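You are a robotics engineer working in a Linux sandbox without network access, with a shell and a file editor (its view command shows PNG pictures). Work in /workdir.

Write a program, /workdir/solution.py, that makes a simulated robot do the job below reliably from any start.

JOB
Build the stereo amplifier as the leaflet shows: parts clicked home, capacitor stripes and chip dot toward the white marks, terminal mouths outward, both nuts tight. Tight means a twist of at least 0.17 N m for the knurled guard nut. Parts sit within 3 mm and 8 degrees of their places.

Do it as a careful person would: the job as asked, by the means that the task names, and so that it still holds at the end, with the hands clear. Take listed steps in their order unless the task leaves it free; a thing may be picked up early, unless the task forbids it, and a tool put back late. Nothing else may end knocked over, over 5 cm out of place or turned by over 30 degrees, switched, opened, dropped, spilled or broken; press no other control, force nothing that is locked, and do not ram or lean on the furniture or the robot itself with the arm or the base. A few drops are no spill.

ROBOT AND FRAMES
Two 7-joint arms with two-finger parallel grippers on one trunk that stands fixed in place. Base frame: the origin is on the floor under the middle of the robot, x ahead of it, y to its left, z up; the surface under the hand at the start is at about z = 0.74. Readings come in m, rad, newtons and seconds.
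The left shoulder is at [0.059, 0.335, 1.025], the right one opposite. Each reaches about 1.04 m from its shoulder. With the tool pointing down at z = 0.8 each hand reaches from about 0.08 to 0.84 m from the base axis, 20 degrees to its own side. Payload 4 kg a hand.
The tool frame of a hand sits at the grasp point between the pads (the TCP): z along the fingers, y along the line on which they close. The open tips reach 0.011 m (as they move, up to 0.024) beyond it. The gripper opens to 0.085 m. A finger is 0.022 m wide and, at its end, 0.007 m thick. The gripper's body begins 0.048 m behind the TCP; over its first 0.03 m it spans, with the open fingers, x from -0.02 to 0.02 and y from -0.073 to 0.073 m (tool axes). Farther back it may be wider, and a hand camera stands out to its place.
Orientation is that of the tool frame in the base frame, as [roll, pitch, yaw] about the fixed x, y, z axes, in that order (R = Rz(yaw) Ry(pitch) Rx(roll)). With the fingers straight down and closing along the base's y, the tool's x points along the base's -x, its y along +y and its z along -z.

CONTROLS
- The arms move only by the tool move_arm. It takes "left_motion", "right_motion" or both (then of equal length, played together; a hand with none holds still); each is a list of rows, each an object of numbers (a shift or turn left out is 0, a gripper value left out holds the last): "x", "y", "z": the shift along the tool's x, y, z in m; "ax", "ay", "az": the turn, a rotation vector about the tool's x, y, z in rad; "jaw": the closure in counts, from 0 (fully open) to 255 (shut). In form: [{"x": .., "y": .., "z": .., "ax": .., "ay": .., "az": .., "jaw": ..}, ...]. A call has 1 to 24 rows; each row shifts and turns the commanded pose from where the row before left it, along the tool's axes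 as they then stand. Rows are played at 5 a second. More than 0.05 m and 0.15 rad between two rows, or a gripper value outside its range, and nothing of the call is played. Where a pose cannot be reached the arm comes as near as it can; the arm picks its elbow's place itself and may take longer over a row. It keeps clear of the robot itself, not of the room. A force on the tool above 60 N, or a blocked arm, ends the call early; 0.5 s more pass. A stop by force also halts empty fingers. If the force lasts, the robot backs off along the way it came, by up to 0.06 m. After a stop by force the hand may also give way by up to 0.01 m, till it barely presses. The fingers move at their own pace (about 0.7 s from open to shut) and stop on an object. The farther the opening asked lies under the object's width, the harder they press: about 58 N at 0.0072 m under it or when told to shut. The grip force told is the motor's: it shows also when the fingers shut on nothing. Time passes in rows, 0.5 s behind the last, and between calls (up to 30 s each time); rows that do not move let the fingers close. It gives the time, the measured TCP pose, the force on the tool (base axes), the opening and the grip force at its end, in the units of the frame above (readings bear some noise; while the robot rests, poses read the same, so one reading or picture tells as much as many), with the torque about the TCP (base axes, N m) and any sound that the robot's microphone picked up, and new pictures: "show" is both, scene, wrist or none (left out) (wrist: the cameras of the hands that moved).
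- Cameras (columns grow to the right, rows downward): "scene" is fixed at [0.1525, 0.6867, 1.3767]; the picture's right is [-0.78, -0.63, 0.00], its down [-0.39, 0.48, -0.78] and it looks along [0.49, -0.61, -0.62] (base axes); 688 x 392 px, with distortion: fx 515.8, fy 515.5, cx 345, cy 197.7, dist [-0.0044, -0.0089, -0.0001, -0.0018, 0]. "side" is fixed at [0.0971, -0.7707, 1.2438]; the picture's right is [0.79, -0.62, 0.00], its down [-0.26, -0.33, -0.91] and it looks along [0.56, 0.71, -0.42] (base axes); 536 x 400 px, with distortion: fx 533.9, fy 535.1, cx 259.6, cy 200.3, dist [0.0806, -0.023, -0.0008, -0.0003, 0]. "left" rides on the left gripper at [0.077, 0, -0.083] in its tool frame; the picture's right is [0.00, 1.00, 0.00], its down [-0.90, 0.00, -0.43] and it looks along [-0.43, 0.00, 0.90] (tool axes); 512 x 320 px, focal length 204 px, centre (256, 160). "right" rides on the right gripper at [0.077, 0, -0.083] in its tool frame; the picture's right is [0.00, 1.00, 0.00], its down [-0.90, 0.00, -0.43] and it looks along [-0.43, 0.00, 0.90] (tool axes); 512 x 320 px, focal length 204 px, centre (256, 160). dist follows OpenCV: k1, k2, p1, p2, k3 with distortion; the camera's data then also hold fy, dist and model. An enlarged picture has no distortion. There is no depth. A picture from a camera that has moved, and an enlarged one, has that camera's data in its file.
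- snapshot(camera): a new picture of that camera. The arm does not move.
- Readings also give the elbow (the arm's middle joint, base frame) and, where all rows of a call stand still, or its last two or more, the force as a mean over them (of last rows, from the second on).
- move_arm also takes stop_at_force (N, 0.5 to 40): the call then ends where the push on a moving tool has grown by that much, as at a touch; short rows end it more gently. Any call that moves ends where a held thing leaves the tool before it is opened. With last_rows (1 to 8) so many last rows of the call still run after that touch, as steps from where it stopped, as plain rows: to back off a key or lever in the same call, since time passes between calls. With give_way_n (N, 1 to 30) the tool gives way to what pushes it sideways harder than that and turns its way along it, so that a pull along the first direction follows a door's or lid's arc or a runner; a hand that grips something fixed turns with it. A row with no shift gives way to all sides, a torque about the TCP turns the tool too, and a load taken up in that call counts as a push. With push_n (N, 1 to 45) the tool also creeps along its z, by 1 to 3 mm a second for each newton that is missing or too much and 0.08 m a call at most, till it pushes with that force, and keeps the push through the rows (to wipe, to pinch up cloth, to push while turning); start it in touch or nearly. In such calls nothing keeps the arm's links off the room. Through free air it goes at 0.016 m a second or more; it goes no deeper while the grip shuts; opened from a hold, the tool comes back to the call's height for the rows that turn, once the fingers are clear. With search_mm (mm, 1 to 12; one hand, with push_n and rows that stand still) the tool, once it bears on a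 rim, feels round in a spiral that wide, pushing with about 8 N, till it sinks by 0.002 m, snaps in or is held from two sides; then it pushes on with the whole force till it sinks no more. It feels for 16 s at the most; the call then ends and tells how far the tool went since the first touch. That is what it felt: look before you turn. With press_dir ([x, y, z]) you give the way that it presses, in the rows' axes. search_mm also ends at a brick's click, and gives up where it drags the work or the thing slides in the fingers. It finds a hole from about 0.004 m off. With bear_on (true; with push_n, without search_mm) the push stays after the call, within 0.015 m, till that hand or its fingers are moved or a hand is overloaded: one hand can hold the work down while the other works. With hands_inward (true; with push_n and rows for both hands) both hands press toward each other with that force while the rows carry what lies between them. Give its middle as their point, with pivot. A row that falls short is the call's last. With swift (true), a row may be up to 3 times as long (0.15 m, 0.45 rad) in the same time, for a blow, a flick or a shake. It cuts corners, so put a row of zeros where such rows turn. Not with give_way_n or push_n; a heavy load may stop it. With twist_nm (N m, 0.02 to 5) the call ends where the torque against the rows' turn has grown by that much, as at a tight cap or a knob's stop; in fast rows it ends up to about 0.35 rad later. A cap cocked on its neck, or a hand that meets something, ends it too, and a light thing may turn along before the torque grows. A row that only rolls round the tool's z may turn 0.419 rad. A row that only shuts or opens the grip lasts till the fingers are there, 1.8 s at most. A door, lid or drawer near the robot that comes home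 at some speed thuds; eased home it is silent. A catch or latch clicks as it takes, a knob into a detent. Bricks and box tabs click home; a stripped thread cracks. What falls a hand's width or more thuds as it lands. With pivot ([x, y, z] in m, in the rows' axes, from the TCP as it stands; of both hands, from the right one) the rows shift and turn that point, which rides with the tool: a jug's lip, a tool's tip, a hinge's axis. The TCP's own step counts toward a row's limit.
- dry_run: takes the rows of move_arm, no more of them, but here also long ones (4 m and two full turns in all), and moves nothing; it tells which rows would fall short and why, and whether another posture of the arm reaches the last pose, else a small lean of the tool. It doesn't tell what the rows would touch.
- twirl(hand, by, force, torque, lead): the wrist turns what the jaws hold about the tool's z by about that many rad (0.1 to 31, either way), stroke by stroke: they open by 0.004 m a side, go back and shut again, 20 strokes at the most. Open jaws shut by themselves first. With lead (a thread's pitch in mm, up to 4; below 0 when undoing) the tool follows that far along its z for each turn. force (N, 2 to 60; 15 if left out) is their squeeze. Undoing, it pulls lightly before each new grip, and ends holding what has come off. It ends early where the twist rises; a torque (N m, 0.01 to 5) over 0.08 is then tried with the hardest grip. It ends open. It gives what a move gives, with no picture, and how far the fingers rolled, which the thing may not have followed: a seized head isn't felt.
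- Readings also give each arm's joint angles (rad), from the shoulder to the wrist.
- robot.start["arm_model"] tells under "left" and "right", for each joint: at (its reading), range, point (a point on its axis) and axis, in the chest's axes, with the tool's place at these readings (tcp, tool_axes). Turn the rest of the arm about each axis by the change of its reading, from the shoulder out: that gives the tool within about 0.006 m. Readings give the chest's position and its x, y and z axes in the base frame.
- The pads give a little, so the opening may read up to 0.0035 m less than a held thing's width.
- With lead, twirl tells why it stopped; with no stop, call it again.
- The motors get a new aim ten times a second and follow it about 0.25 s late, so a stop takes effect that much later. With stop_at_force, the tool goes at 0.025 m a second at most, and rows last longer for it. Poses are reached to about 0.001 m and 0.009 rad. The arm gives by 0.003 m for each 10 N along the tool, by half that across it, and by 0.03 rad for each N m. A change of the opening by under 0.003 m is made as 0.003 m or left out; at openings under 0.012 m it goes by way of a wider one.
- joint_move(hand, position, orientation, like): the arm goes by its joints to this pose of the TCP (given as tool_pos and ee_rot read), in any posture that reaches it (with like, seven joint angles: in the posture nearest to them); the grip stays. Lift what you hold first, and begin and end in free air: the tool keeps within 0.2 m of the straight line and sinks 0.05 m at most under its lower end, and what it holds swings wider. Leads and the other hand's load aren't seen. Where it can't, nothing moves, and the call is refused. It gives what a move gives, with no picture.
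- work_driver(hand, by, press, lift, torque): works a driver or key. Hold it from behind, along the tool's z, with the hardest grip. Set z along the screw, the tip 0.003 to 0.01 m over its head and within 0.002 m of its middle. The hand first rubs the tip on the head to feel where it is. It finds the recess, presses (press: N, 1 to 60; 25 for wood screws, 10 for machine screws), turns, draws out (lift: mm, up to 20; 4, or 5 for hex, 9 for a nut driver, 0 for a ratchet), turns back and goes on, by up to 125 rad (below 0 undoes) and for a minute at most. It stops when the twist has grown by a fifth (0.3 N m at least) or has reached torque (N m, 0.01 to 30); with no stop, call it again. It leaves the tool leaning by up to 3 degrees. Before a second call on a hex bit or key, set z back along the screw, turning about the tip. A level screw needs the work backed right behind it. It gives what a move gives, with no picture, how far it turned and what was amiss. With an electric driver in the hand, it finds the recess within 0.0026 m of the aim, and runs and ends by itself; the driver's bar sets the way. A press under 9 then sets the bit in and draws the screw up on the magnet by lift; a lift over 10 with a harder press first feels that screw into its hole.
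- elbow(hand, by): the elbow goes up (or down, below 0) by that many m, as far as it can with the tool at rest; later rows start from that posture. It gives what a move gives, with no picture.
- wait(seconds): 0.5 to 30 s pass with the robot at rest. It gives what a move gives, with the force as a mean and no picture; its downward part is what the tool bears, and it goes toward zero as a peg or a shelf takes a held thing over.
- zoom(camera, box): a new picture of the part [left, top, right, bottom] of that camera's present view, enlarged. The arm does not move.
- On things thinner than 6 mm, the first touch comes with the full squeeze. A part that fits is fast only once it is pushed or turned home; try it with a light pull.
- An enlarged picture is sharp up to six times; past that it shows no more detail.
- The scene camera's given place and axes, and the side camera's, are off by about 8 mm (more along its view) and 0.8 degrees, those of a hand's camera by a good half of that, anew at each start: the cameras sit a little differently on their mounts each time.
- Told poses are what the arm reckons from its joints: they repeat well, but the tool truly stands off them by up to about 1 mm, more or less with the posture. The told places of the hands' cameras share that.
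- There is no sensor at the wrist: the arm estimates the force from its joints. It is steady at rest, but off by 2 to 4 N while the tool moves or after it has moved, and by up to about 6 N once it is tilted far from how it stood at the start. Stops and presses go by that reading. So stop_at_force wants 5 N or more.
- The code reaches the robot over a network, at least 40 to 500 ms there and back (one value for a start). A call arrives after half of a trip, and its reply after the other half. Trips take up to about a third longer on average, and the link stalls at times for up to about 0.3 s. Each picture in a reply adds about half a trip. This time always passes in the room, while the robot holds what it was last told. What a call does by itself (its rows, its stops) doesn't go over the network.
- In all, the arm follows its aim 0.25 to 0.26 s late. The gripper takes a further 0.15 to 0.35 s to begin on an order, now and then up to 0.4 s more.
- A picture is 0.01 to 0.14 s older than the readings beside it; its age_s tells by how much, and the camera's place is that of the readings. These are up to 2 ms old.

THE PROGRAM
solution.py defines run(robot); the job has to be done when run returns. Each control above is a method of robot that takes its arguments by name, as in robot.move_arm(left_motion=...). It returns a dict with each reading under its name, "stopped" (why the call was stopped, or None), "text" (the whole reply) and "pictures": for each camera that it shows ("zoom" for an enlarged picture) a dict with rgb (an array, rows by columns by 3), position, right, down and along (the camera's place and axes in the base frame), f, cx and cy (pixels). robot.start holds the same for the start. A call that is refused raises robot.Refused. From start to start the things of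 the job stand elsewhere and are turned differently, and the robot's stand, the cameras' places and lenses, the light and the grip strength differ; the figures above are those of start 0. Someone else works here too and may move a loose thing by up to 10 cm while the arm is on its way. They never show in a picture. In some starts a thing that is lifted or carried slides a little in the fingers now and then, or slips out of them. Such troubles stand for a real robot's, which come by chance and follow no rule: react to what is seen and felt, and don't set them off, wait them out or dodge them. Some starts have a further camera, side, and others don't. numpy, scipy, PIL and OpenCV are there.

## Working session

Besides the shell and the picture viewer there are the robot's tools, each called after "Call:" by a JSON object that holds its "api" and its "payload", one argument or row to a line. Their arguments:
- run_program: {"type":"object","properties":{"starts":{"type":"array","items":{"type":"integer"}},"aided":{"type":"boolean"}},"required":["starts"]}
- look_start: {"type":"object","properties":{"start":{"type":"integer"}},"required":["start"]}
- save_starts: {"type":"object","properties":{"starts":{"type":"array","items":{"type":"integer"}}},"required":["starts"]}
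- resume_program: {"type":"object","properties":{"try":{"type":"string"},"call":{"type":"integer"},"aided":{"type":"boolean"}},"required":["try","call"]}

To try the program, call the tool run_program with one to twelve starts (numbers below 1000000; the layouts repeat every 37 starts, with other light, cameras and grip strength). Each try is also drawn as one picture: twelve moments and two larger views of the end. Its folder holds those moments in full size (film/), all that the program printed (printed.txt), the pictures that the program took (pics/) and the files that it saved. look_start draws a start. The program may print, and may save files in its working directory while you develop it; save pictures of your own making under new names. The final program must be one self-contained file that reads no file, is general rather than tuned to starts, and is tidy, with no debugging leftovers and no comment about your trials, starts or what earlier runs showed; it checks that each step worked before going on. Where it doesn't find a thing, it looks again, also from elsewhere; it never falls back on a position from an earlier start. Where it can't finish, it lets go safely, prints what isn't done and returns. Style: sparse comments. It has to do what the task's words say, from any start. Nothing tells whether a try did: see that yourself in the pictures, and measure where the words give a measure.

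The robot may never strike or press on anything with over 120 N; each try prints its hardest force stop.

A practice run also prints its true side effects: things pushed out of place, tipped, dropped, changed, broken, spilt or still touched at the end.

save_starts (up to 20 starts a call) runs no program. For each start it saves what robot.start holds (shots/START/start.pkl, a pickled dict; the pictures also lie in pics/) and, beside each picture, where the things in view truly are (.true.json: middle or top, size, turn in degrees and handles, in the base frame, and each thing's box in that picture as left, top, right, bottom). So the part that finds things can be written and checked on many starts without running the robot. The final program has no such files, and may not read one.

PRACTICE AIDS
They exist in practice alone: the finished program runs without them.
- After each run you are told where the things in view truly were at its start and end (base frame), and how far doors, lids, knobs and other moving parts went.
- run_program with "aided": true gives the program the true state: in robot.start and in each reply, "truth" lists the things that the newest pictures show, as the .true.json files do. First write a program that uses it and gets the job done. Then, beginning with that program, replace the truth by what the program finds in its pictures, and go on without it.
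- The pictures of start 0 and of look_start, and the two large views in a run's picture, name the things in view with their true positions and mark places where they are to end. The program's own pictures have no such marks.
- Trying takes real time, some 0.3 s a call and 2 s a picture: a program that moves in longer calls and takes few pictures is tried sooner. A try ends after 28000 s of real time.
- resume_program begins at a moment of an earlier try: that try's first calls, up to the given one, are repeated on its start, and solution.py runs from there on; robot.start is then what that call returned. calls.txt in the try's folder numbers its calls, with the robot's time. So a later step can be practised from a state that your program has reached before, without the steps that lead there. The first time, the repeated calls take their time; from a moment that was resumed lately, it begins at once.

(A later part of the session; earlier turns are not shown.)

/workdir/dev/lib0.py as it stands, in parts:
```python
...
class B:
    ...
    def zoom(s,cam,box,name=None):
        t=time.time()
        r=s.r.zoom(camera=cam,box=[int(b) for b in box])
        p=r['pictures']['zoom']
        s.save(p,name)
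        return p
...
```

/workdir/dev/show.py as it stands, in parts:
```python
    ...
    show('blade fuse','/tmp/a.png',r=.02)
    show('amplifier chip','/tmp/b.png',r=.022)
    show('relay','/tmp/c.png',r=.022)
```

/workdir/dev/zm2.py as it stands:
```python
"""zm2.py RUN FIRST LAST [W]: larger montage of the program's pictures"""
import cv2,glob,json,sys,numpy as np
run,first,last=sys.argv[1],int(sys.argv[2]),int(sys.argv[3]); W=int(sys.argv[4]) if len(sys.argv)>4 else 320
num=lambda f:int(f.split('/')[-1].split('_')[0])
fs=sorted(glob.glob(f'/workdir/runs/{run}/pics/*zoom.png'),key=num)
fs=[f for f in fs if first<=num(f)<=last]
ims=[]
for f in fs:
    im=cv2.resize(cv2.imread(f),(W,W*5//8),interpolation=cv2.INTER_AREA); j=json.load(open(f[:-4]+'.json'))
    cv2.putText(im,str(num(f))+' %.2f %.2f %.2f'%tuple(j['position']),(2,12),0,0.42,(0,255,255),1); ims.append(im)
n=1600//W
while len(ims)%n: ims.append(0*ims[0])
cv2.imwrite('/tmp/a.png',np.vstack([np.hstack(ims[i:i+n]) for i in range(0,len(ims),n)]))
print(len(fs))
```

View /tmp/a.png

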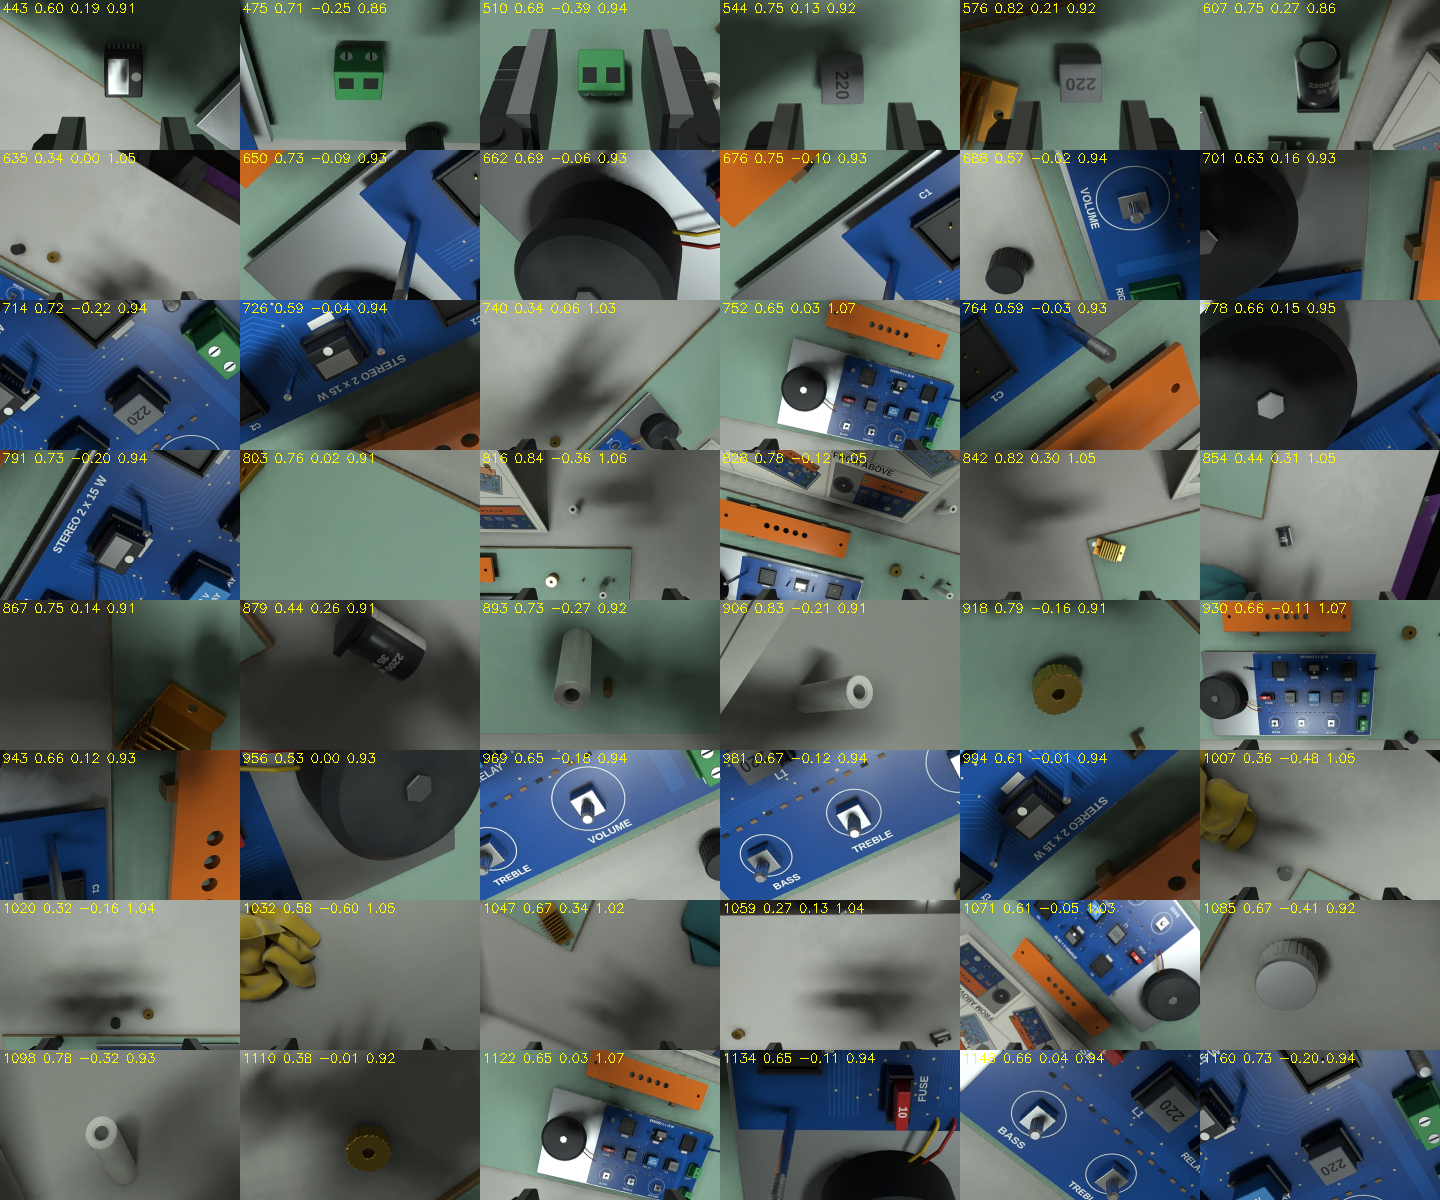

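View /workdir/runs/042_start140/film.png

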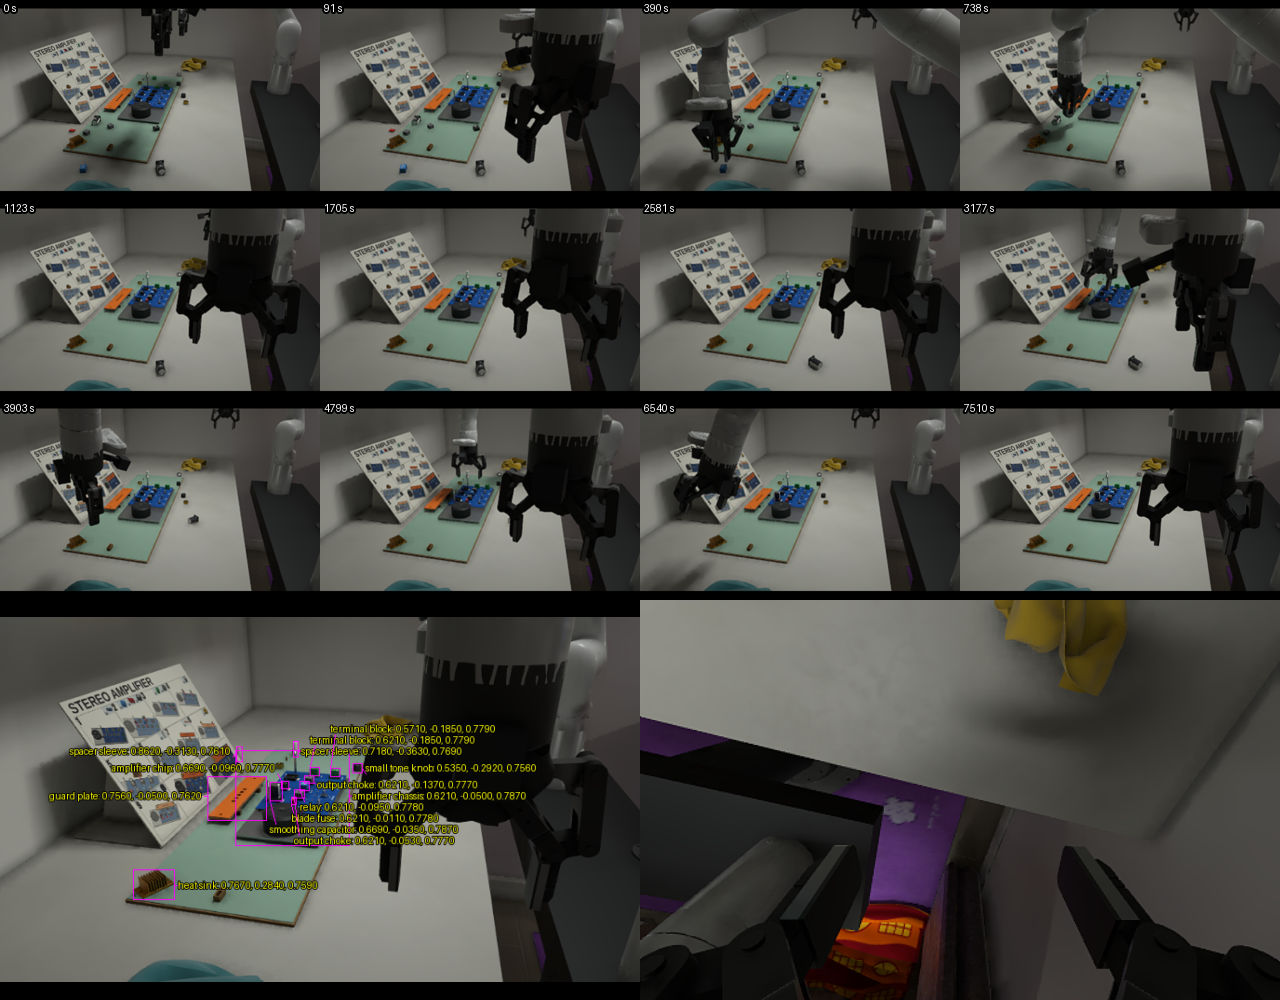

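```bash
cd /workdir; python3 dev/zm2.py 042_start140 600 642 320; python3 - <<'E'
import glob
num=lambda f:int(f.split('/')[-1].split('_')[0])
fs=sorted(num(f) for f in glob.glob('runs/042_start140/pics/*zoom.png'))
zs=[l.split() for l in open('runs/042_start140/calls.txt') if l.split()[-1]=='zoom']
m=[(f,int(z[0])) for f,z in zip(fs,zs) if 600<f<642]; print(m)
L=[l.split() for l in open('runs/042_start140/calls.txt')]
print(' '.join(f'{l[0]}:{l[1]}:{l[3][:5]}' for l in L[m[0][1]-4:m[-1][1]]))
E
grep -n "SHELF\|FRONT\|TABLE" src/d_bench.py | head -20
```

```text
5
[(607, 554), (621, 567), (631, 577), (635, 581), (641, 587)]
551:806.4:dry_r 552:811.3:move_ 553:812.5:wait 554:812.7:zoom 555:814.1:move_ 556:815.2:move_ 557:816.3:move_ 558:818.9:move_ 559:820.0:move_ 560:821.1:move_ 561:822.2:move_ 562:823.4:move_ 563:824.5:move_ 564:826.3:move_ 565:827.4:move_ 566:828.6:wait 567:828.9:zoom 568:830.4:dry_r 569:836.0:move_ 570:839.1:move_ 571:840.2:move_ 572:841.3:move_ 573:843.4:elbow 574:843.7:dry_r 575:846.2:move_ 576:847.4:wait 577:847.6:zoom 578:848.0:dry_r 579:849.6:move_ 580:850.8:wait 581:851.0:zoom 582:851.5:dry_r 583:855.8:move_ 584:856.0:dry_r 585:860.3:move_ 586:861.5:wait 587:861.7:zoom
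10:        self.heights = np.full(self.SIZE, TABLE, np.float32) if heights is None else heights.copy()
81:    float_by = min((lowest - level - 0.15 * MM for level in (TABLE, MAT)), key=abs)
```

View /tmp/a.png

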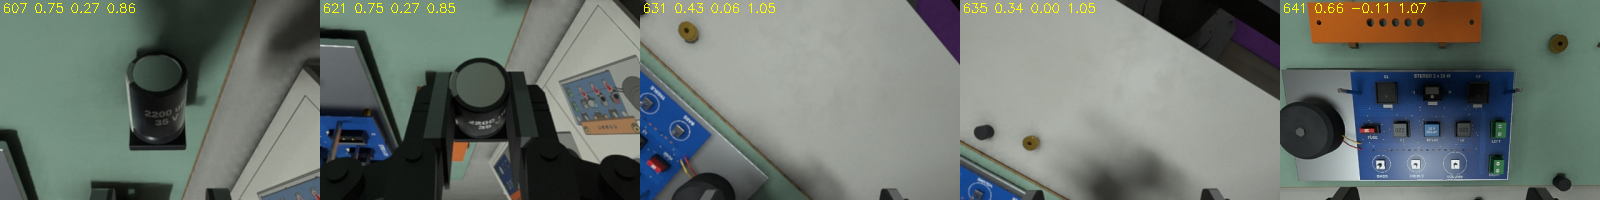

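```bash
cd /workdir; grep -n "def free_spots" -A75 src/i_grasps.py; grep -n "def bare_bench" -B3 -A22 src/d_bench.py; grep -n "^WALL\|^TABLE\|^SHELF\|WALL,\|SHELF" src/b_shapes.py src/d_bench.py src/a_geometry.py | head; cat runs/042_start140/pics/635_zoom.json
```

```text
91:def free_spots(arms, relief, near):
92-    """Level places with room round them to put a part down on, the best first."""
93-    x, y = np.meshgrid(np.arange(-0.26, 0.13, 0.01), np.arange(-0.42, 0.45, 0.01), indexing="ij")
94-    spots = np.stack([x, y, 0 * x], -1).reshape(-1, 3)
95-    spots[:, 2] = relief.height(spots)
96-    ring = heading(np.arange(16) * np.pi / 8, np.full(16, np.pi / 2)).T
97-    level = (np.abs(relief.height(spots[:, None] + 0.035 * ring) - spots[:, 2:]).max(1) < MM) & (spots[:, 2] < MAT + MM)
98-    spots = spots[level & (relief.height(spots, 30) < spots[:, 2] + MM)]
99-    crowding = sum(np.mean(relief.height(spots[:, None] + r * ring, 14) > spots[:, 2:] + 0.01, 1) for r in (0.05, 0.075, 0.1))
100-    spans = np.array([np.abs(np.linalg.norm((spots - arm.shoulder)[:, :2], axis=1) - 0.53) for arm in arms])
101-    costs = 1.5 * crowding + 8 * spans.min(0) + 5 * spans.max(0) + np.linalg.norm(spots - near, axis=1)
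102-    while np.isfinite(costs).any():
103-        spot = spots[costs.argmin()]
104-        costs[np.linalg.norm(spots - spot, axis=1) < 0.09] = np.inf
105-        yield spot
106-
107-
108-def plan(arms, kind, pose, place, relief, shunned):
109-    """The next move toward the place, if any, and whether it ends there or on the bench, for a new grasp."""
110-    detour = 3.5
111-    here = Stand(arms, kind, views_of(kind, pose), relief, shunned)
112-    there = Stand(arms, kind, views_of(kind, lifted(place, kind.short)), relief, shunned, kind.lean, 3.0)
113-    direct = here.move_to(there)
114-    best, total = direct, direct.cost
115-    rests = kind.turns(kind.ups, 30 * DEG) if here.usable.any() and there.usable.any() else []
116-    for k, spot in enumerate(free_spots(arms, relief, pose[:3, 3]) if rests else ()):
117-        if total < 2 * grasps_of(kind).costs.min() + detour + 2 + 6 * k or k > 3:
118-            break
119-        stages = [Stand(arms, kind, views_of(kind, resting(kind, R, spot)), relief, shunned) for R in rests]
120-        onward = np.array([stage.move_to(there).cost for stage in stages])
121-        moves = [here.move_to(stage) for stage in stages]
122-        for stage, move, rest in zip(stages, moves, onward):
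123-            if np.isfinite(move.cost) and not np.isfinite(rest):
124-                rest = detour + min([stage.move_to(stages[j]).cost + onward[j] for j in np.argsort(onward)[:12]])
125-            if move.cost + detour + rest < total:
126-                best, total = move, move.cost + detour + rest
127-    return (best if np.isfinite(total) else None), best is direct
128-
129-
130-def pressing_poses(arms, top, relief, shift=0 * EZ):
131-    """Arms, and poses in which their shut finger tips touch the top of a part and can go on by the shift; the best first."""
132-    corners = np.c_[oblong(22, 14) * MM, np.full(4, tip_depth(SHUT))] @ np.swapaxes(FINE_ATTITUDES, 1, 2)
133-    lowest = corners[..., 2:] < corners[..., 2:].min(1, keepdims=True) + 0.5 * MM
134-    poses = frame(FINE_ATTITUDES, top - (corners * lowest).sum(1) / lowest.sum(1))
135-    options = []
136-    for arm in arms:
137-        strain = np.maximum(arm.strain(poses), arm.strain(shifted(poses, shift)))
138-        costs = strain.clip(0.3) + 4 * np.arccos(-poses[:, 2, 2].clip(-1, 1)) + 0.05 * np.abs(arm.posture(poses)[2] - arm.joints[6])
139-        options += [(costs[k] + 0.2 * (arm is not arms[0]), arm, poses[k]) for k in np.flatnonzero(strain < 0.9)]
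140-    for _, arm, pose in sorted(options, key=lambda option: option[0]):
141-        if relief.admits(pose[:3, :3], pose[:3, 3] - EZ * 2 * MM + np.outer((0, 0.5, 1), shift), SHUT).all():
142-            yield arm, pose
143-
144-
145-def ways_out(kind, pose, relief):
146-    """Shifts that take a part into the open and toward the board without meeting anything, the best first."""
147-    hull, ring = apply(pose, kind.shape.hull), heading(np.arange(24) * np.pi / 12, np.full(24, np.pi / 2)).T
148-
149-    def cost(shift):
150-        met = (relief.height(hull + shift * np.linspace(0.2, 1, 8)[:, None, None]) > hull[:, 2] + MM).mean()
151-        round_it = relief.height(hull.mean(0) + shift + ring * np.array([0.025, 0.045, 0.07])[:, None, None])
152-        return met + np.clip(round_it - hull[:, 2].min(), 0, 0.03).mean() + 0.04 * np.linalg.norm(hull.mean(0) + shift + 0.1 * EX)
153-
154-    return sorted([*ring * 0.04, *ring[::2] * 0.07], key=cost)
60-        return self.room(rays, 3) > -1 * MM
61-
62-
63:def bare_bench(leaflet):
64-    relief = Relief().add(MAT_SHAPE).add(HOLDERS)
65-    for x in np.arange(0, 215, 0.7):
66-        z = min(x / 150, 1) * 258 + 5
67-        relief.cover(apply(leaflet, np.array([[x - 2, -215, z], [x - 2, 215, z]]) * MM))
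68-    relief.cover(np.array([[x, y, 1.0] for x in (WALL, 1) for y in (-1, 1)]))
69-    return relief
70-
71-
72-def grounded(kind, pose):
73-    """A measured pose, made level where it nearly is, and by how much it then floats over the table or the mat."""
74-    up = max(FACES, key=lambda face: face @ pose[2, :3])
75-    if not kind.folds and abs(pose[2, 2]) < 0.5:
76-        up = unit(pose[2, :3] * [1, 1, 0])
77-    if angle(up, pose[2, :3]) < 3.5 * DEG:
78-        R = turn_onto(pose[:3, :3] @ up, EZ) @ pose[:3, :3]
79-        pose = frame(R, apply(pose, kind.shape.middle) - R @ kind.shape.middle)
80-    lowest = apply(pose, kind.shape.hull)[:, 2].min()
81-    float_by = min((lowest - level - 0.15 * MM for level in (TABLE, MAT)), key=abs)
82-    return pose, float_by * (abs(float_by) < 3.5 * MM)
83-
84-
85-class Thing:
src/b_shapes.py:64:TABLE, MAT = -28 * MM, -20 * MM
src/b_shapes.py:119:WALL, SHELF = 0.412, 0.56
src/d_bench.py:68:    relief.cover(np.array([[x, y, 1.0] for x in (WALL, 1) for y in (-1, 1)]))
{"position": [0.3391, 0.0008, 1.051], "right": [-0.4999, 0.864, -0.0606], "down": [0.8398, 0.5006, 0.2103], "along": [0.212, 0.0542, -0.9758], "f": 352.4, "cx": 259.5, "cy": 228.3, "age_s": 0.072}
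```

```bash
cd /workdir; for r in 018 019 020 021 022 023 027 028 031; do grep -H "SLIP" runs/${r}_start*/log.txt; done | sed 's/runs\///; s/\/log.txt:\[[0-9]*\]//' | awk '{print substr($0,1,90)}' > /tmp/slips.txt; wc -l /tmp/slips.txt; python3 - <<'E'
import re,numpy as np
P=[]
for l in open('/tmp/slips.txt'):
    m=re.search(r'\[(.*?)\]',l); P.append([float(x) for x in m[1].split()])
P=np.array(P); print(len(P)); 
print('x',np.percentile(P[:,0],[0,5,10,25,50,75,100]).round()); print('z',np.percentile(P[:,2],[0,10,25,50,75,90,100]).round())
for l,p in zip(open('/tmp/slips.txt'),P):
    if p[0]<-140 or p[2]>160: print(l.strip()[:70])
E
grep -h "SLIP" -B3 runs/023_start72/log.txt | cut -c1-200
```

```text
83 /tmp/slips.txt
83
x [-202. -198. -185. -132.  -50.   29.  261.]
z [ 24.  34.  53.  72.  90. 125. 278.]
018_start1 SLIP left [-162.5 -129.    29. ] 12.90 20.40 stopped in row
018_start29 SLIP left [-169.9  273.8   38.5] 12.30 22.00 stops so far:
018_start9 SLIP right [-157.2 -145.    72.4] 6.30 15.60 stopped in row
019_start15 SLIP left [-201.3  191.2   30.7] 22.70 33.90 stopped in ro
019_start15 SLIP right [-187.1  188.1   32.5] 12.50 22.10 stopped in r
019_start27 SLIP right [-185.    72.6   91.5] 10.40 22.00 stopped in r
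019_start30 SLIP right [-171.9 -142.2   29.8] 11.80 21.50 stopped in r
020_start16 SLIP right [-147.7   25.5   57.5] 10.10 19.90 stopped in r
020_start33 SLIP left [-202.3  188.3   27.5] 24.70 34.10 stopped in ro
020_start8 SLIP right [-180.1 -111.9   29.6] 11.10 20.70 stopped in ro
021_start47 SLIP right [-184.6   74.9   41.2] 12.40 22.00 stopped in r
021_start47 SLIP left [227.4 281.2 183.7] 20.40 30.00 heard: thud | st
022_start61 SLIP left [-162.4  127.6   87.5] 10.30 22.10 stopped in ro
022_start61 SLIP right [-198.9  -11.5   24.5] 12.00 21.60 stopped in r
023_start116 SLIP left [-160.4   -1.8   72.3] 6.10 16.00 stopped in ro
023_start73 SLIP left [-166.8  328.6  143.7] 9.60 18.90 heard: thud | 
028_start117 SLIP left [-201.5 -111.2   44.3] 12.40 22.10 stopped in r
028_start84 SLIP left [-191.1   97.5   81.1] 24.80 34.00 stopped in ro
031_start94 SLIP left [-190.6   42.   119. ] 11.60 20.30 heard: thud |
031_start95 SLIP right [-198.8   39.    47.3] 5.60 14.00 stopped in ro
031_start95 SLIP left [-151.6  251.3  277.9] 12.30 22.00 heard: thud |
[1690]    feel 0.40 [0.2 0.4 0.9] False
[1690] down 3.28 [-0.4  0.4  0.4] [0.2 0.4 0.9]
[1697] grip 22.10 21.60 [-1.1  0.2  1.4] [ 0.6  0.2 -1. ] 60.20
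[1698] SLIP right [ 110.1 -169.3   53.6] 10.90 22.10 stopped in row 2 (right hand): the held thing left the tool; the commanded pose is now the measured one
--
[2823] grip 20.80 20.60 [-0.5  0.8 -0.4] [ 0.2  0.2 -0.4] 52.90
[2826] hand hand_042 0.66 0.66 0 [-0.2  0.1  1.8] -0.12 20.80
[2827]     go right 16 0 True [-0.1  0.6 -0.1  1.9  0.1  0.6  0.6] 0.08
[2832] SLIP right [-51.6   1.8  73.5] 9.10 20.80 stopped in row 14 (right hand): the held thing left the tool; the commanded pose is now the measured one
```

```bash
cd /workdir; cmp solution.py runs/042_start146/solution.py && echo same; grep -nE "\bopen\(|pickle|imread|imwrite|log\(|truth|#D" solution.py | head; grep -n "^import\|^from" solution.py; python3 - <<'E'
import cv2,numpy as np,glob,json
ims=[]
for s in range(135,147):
    d=f'runs/042_start{s}'
    f=sorted(glob.glob(d+'/film/*.png'))[-1]; im=cv2.imread(f)
    b,g,r=[im[...,k].astype(int) for k in range(3)]
    m=((b>r+45)&(b>g+25)).astype(np.uint8); m=cv2.morphologyEx(m,cv2.MORPH_CLOSE,np.ones((15,15)))
    n,lab,st,c=cv2.connectedComponentsWithStats(m); 
    ks=[k for k in range(1,n) if 0.2<c[k,0]/im.shape[1]<0.75 and 0.2<c[k,1]/im.shape[0]<0.8]
    k=max(ks,key=lambda k:st[k,4]); x,y=c[k].astype(int)
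    w=im.shape[1]//8; x0,y0=max(x-w,0),max(y-w*3//4,0)
    a=cv2.resize(im[y0:y0+w*3//2,x0:x0+2*w],(400,300),interpolation=cv2.INTER_CUBIC); a=np.clip(a*1.35,0,255).astype(np.uint8)
    cv2.putText(a,str(s),(2,16),0,0.6,(0,255,255),2); ims.append(a)
cv2.imwrite('/tmp/b.png',np.vstack([np.hstack(ims[i:i+4]) for i in range(0,12,4)]))
E
for s in runs/042_start*; do echo -n "$(basename $s): twirls $(grep -c twirl $s/calls.txt); "; done
```

```text
same
1145:    return min(found, key=lambda f: np.abs(np.log((f[1] / MM + 1) / size)).sum())
1159:    colours = np.log(colours + 6.0)
1248:    return patches_of(view, change > 1.16, searched, np.log(change), 0.006)
1270:    tint = np.log(image / light[..., None])
1438:    return np.clip(np.log(light[0] / light[1:].max()) / 0.5, 0, 1)
2:import contextlib
3:import functools
4:import itertools
5:import re
6:from collections import namedtuple
8:import cv2
9:import numpy as np
10:from scipy.optimize import least_squares
11:from scipy.spatial.transform import Rotation
042_start135: twirls 8; 042_start136: twirls 8; 042_start137: twirls 8; 042_start138: twirls 8; 042_start139: twirls 8; 042_start140: twirls 0; 042_start141: twirls 8; 042_start142: twirls 8; 042_start143: twirls 8; 042_start144: twirls 8; 042_start145: twirls 8; 042_start146: twirls 8; 
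```

View /tmp/b.png

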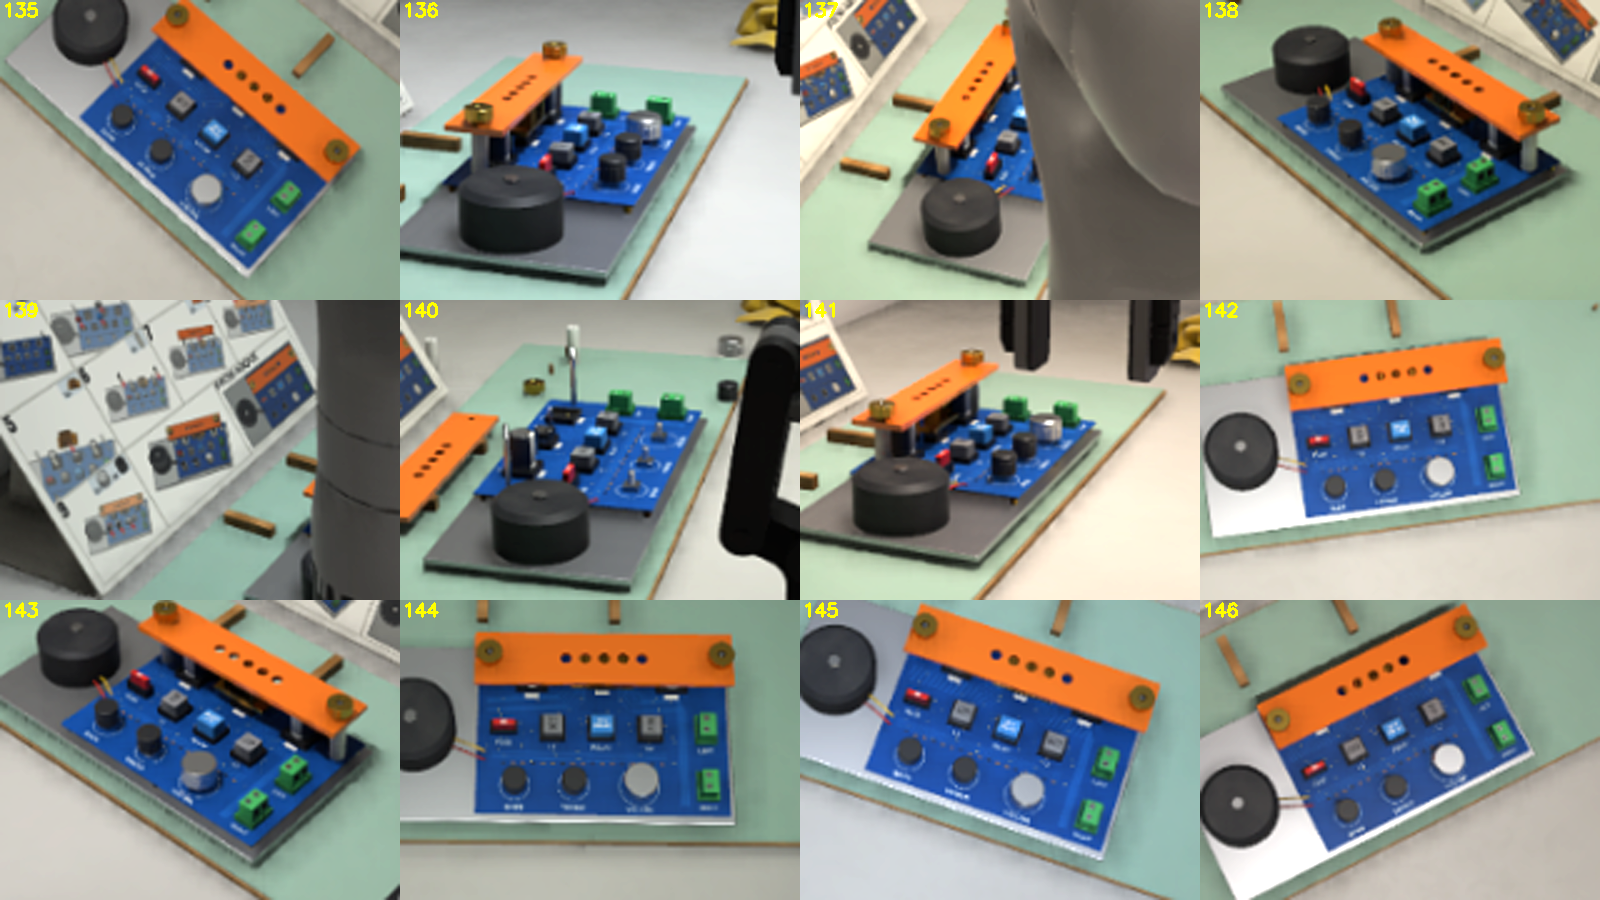

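```bash
cd /workdir; python3 - <<'E'
import cv2,numpy as np,glob
rows=[]
num=lambda f:int(f.split('/')[-1].split('_')[0])
for s in (137,139):
    d=f'runs/042_start{s}'
    fs=sorted(glob.glob(d+'/pics/*zoom.png'),key=num)
    a=[cv2.resize(cv2.imread(f),(400,250),interpolation=cv2.INTER_AREA) for f in fs[-4:][-2:]]
    im=cv2.imread(d+'/film.png'); h=im.shape[0]
    a+= [cv2.resize(im[600:,:640],(400,250),interpolation=cv2.INTER_AREA),cv2.resize(im[600:,640:],(400,250),interpolation=cv2.INTER_AREA)]
    cv2.putText(a[0],str(s),(2,16),0,0.6,(0,255,255),2); rows.append(np.hstack(a))
cv2.imwrite('/tmp/b.png',np.clip(np.vstack(rows)*1.3,0,255).astype(np.uint8))
E
```

```text
(no output)
```

View /tmp/b.png

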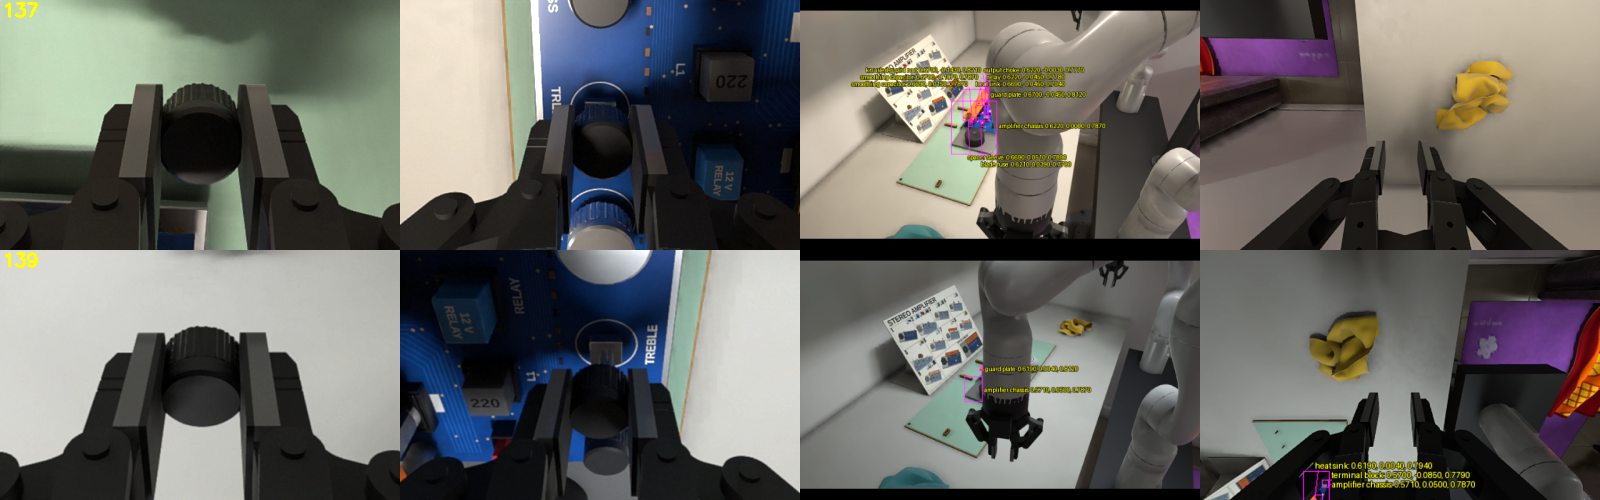

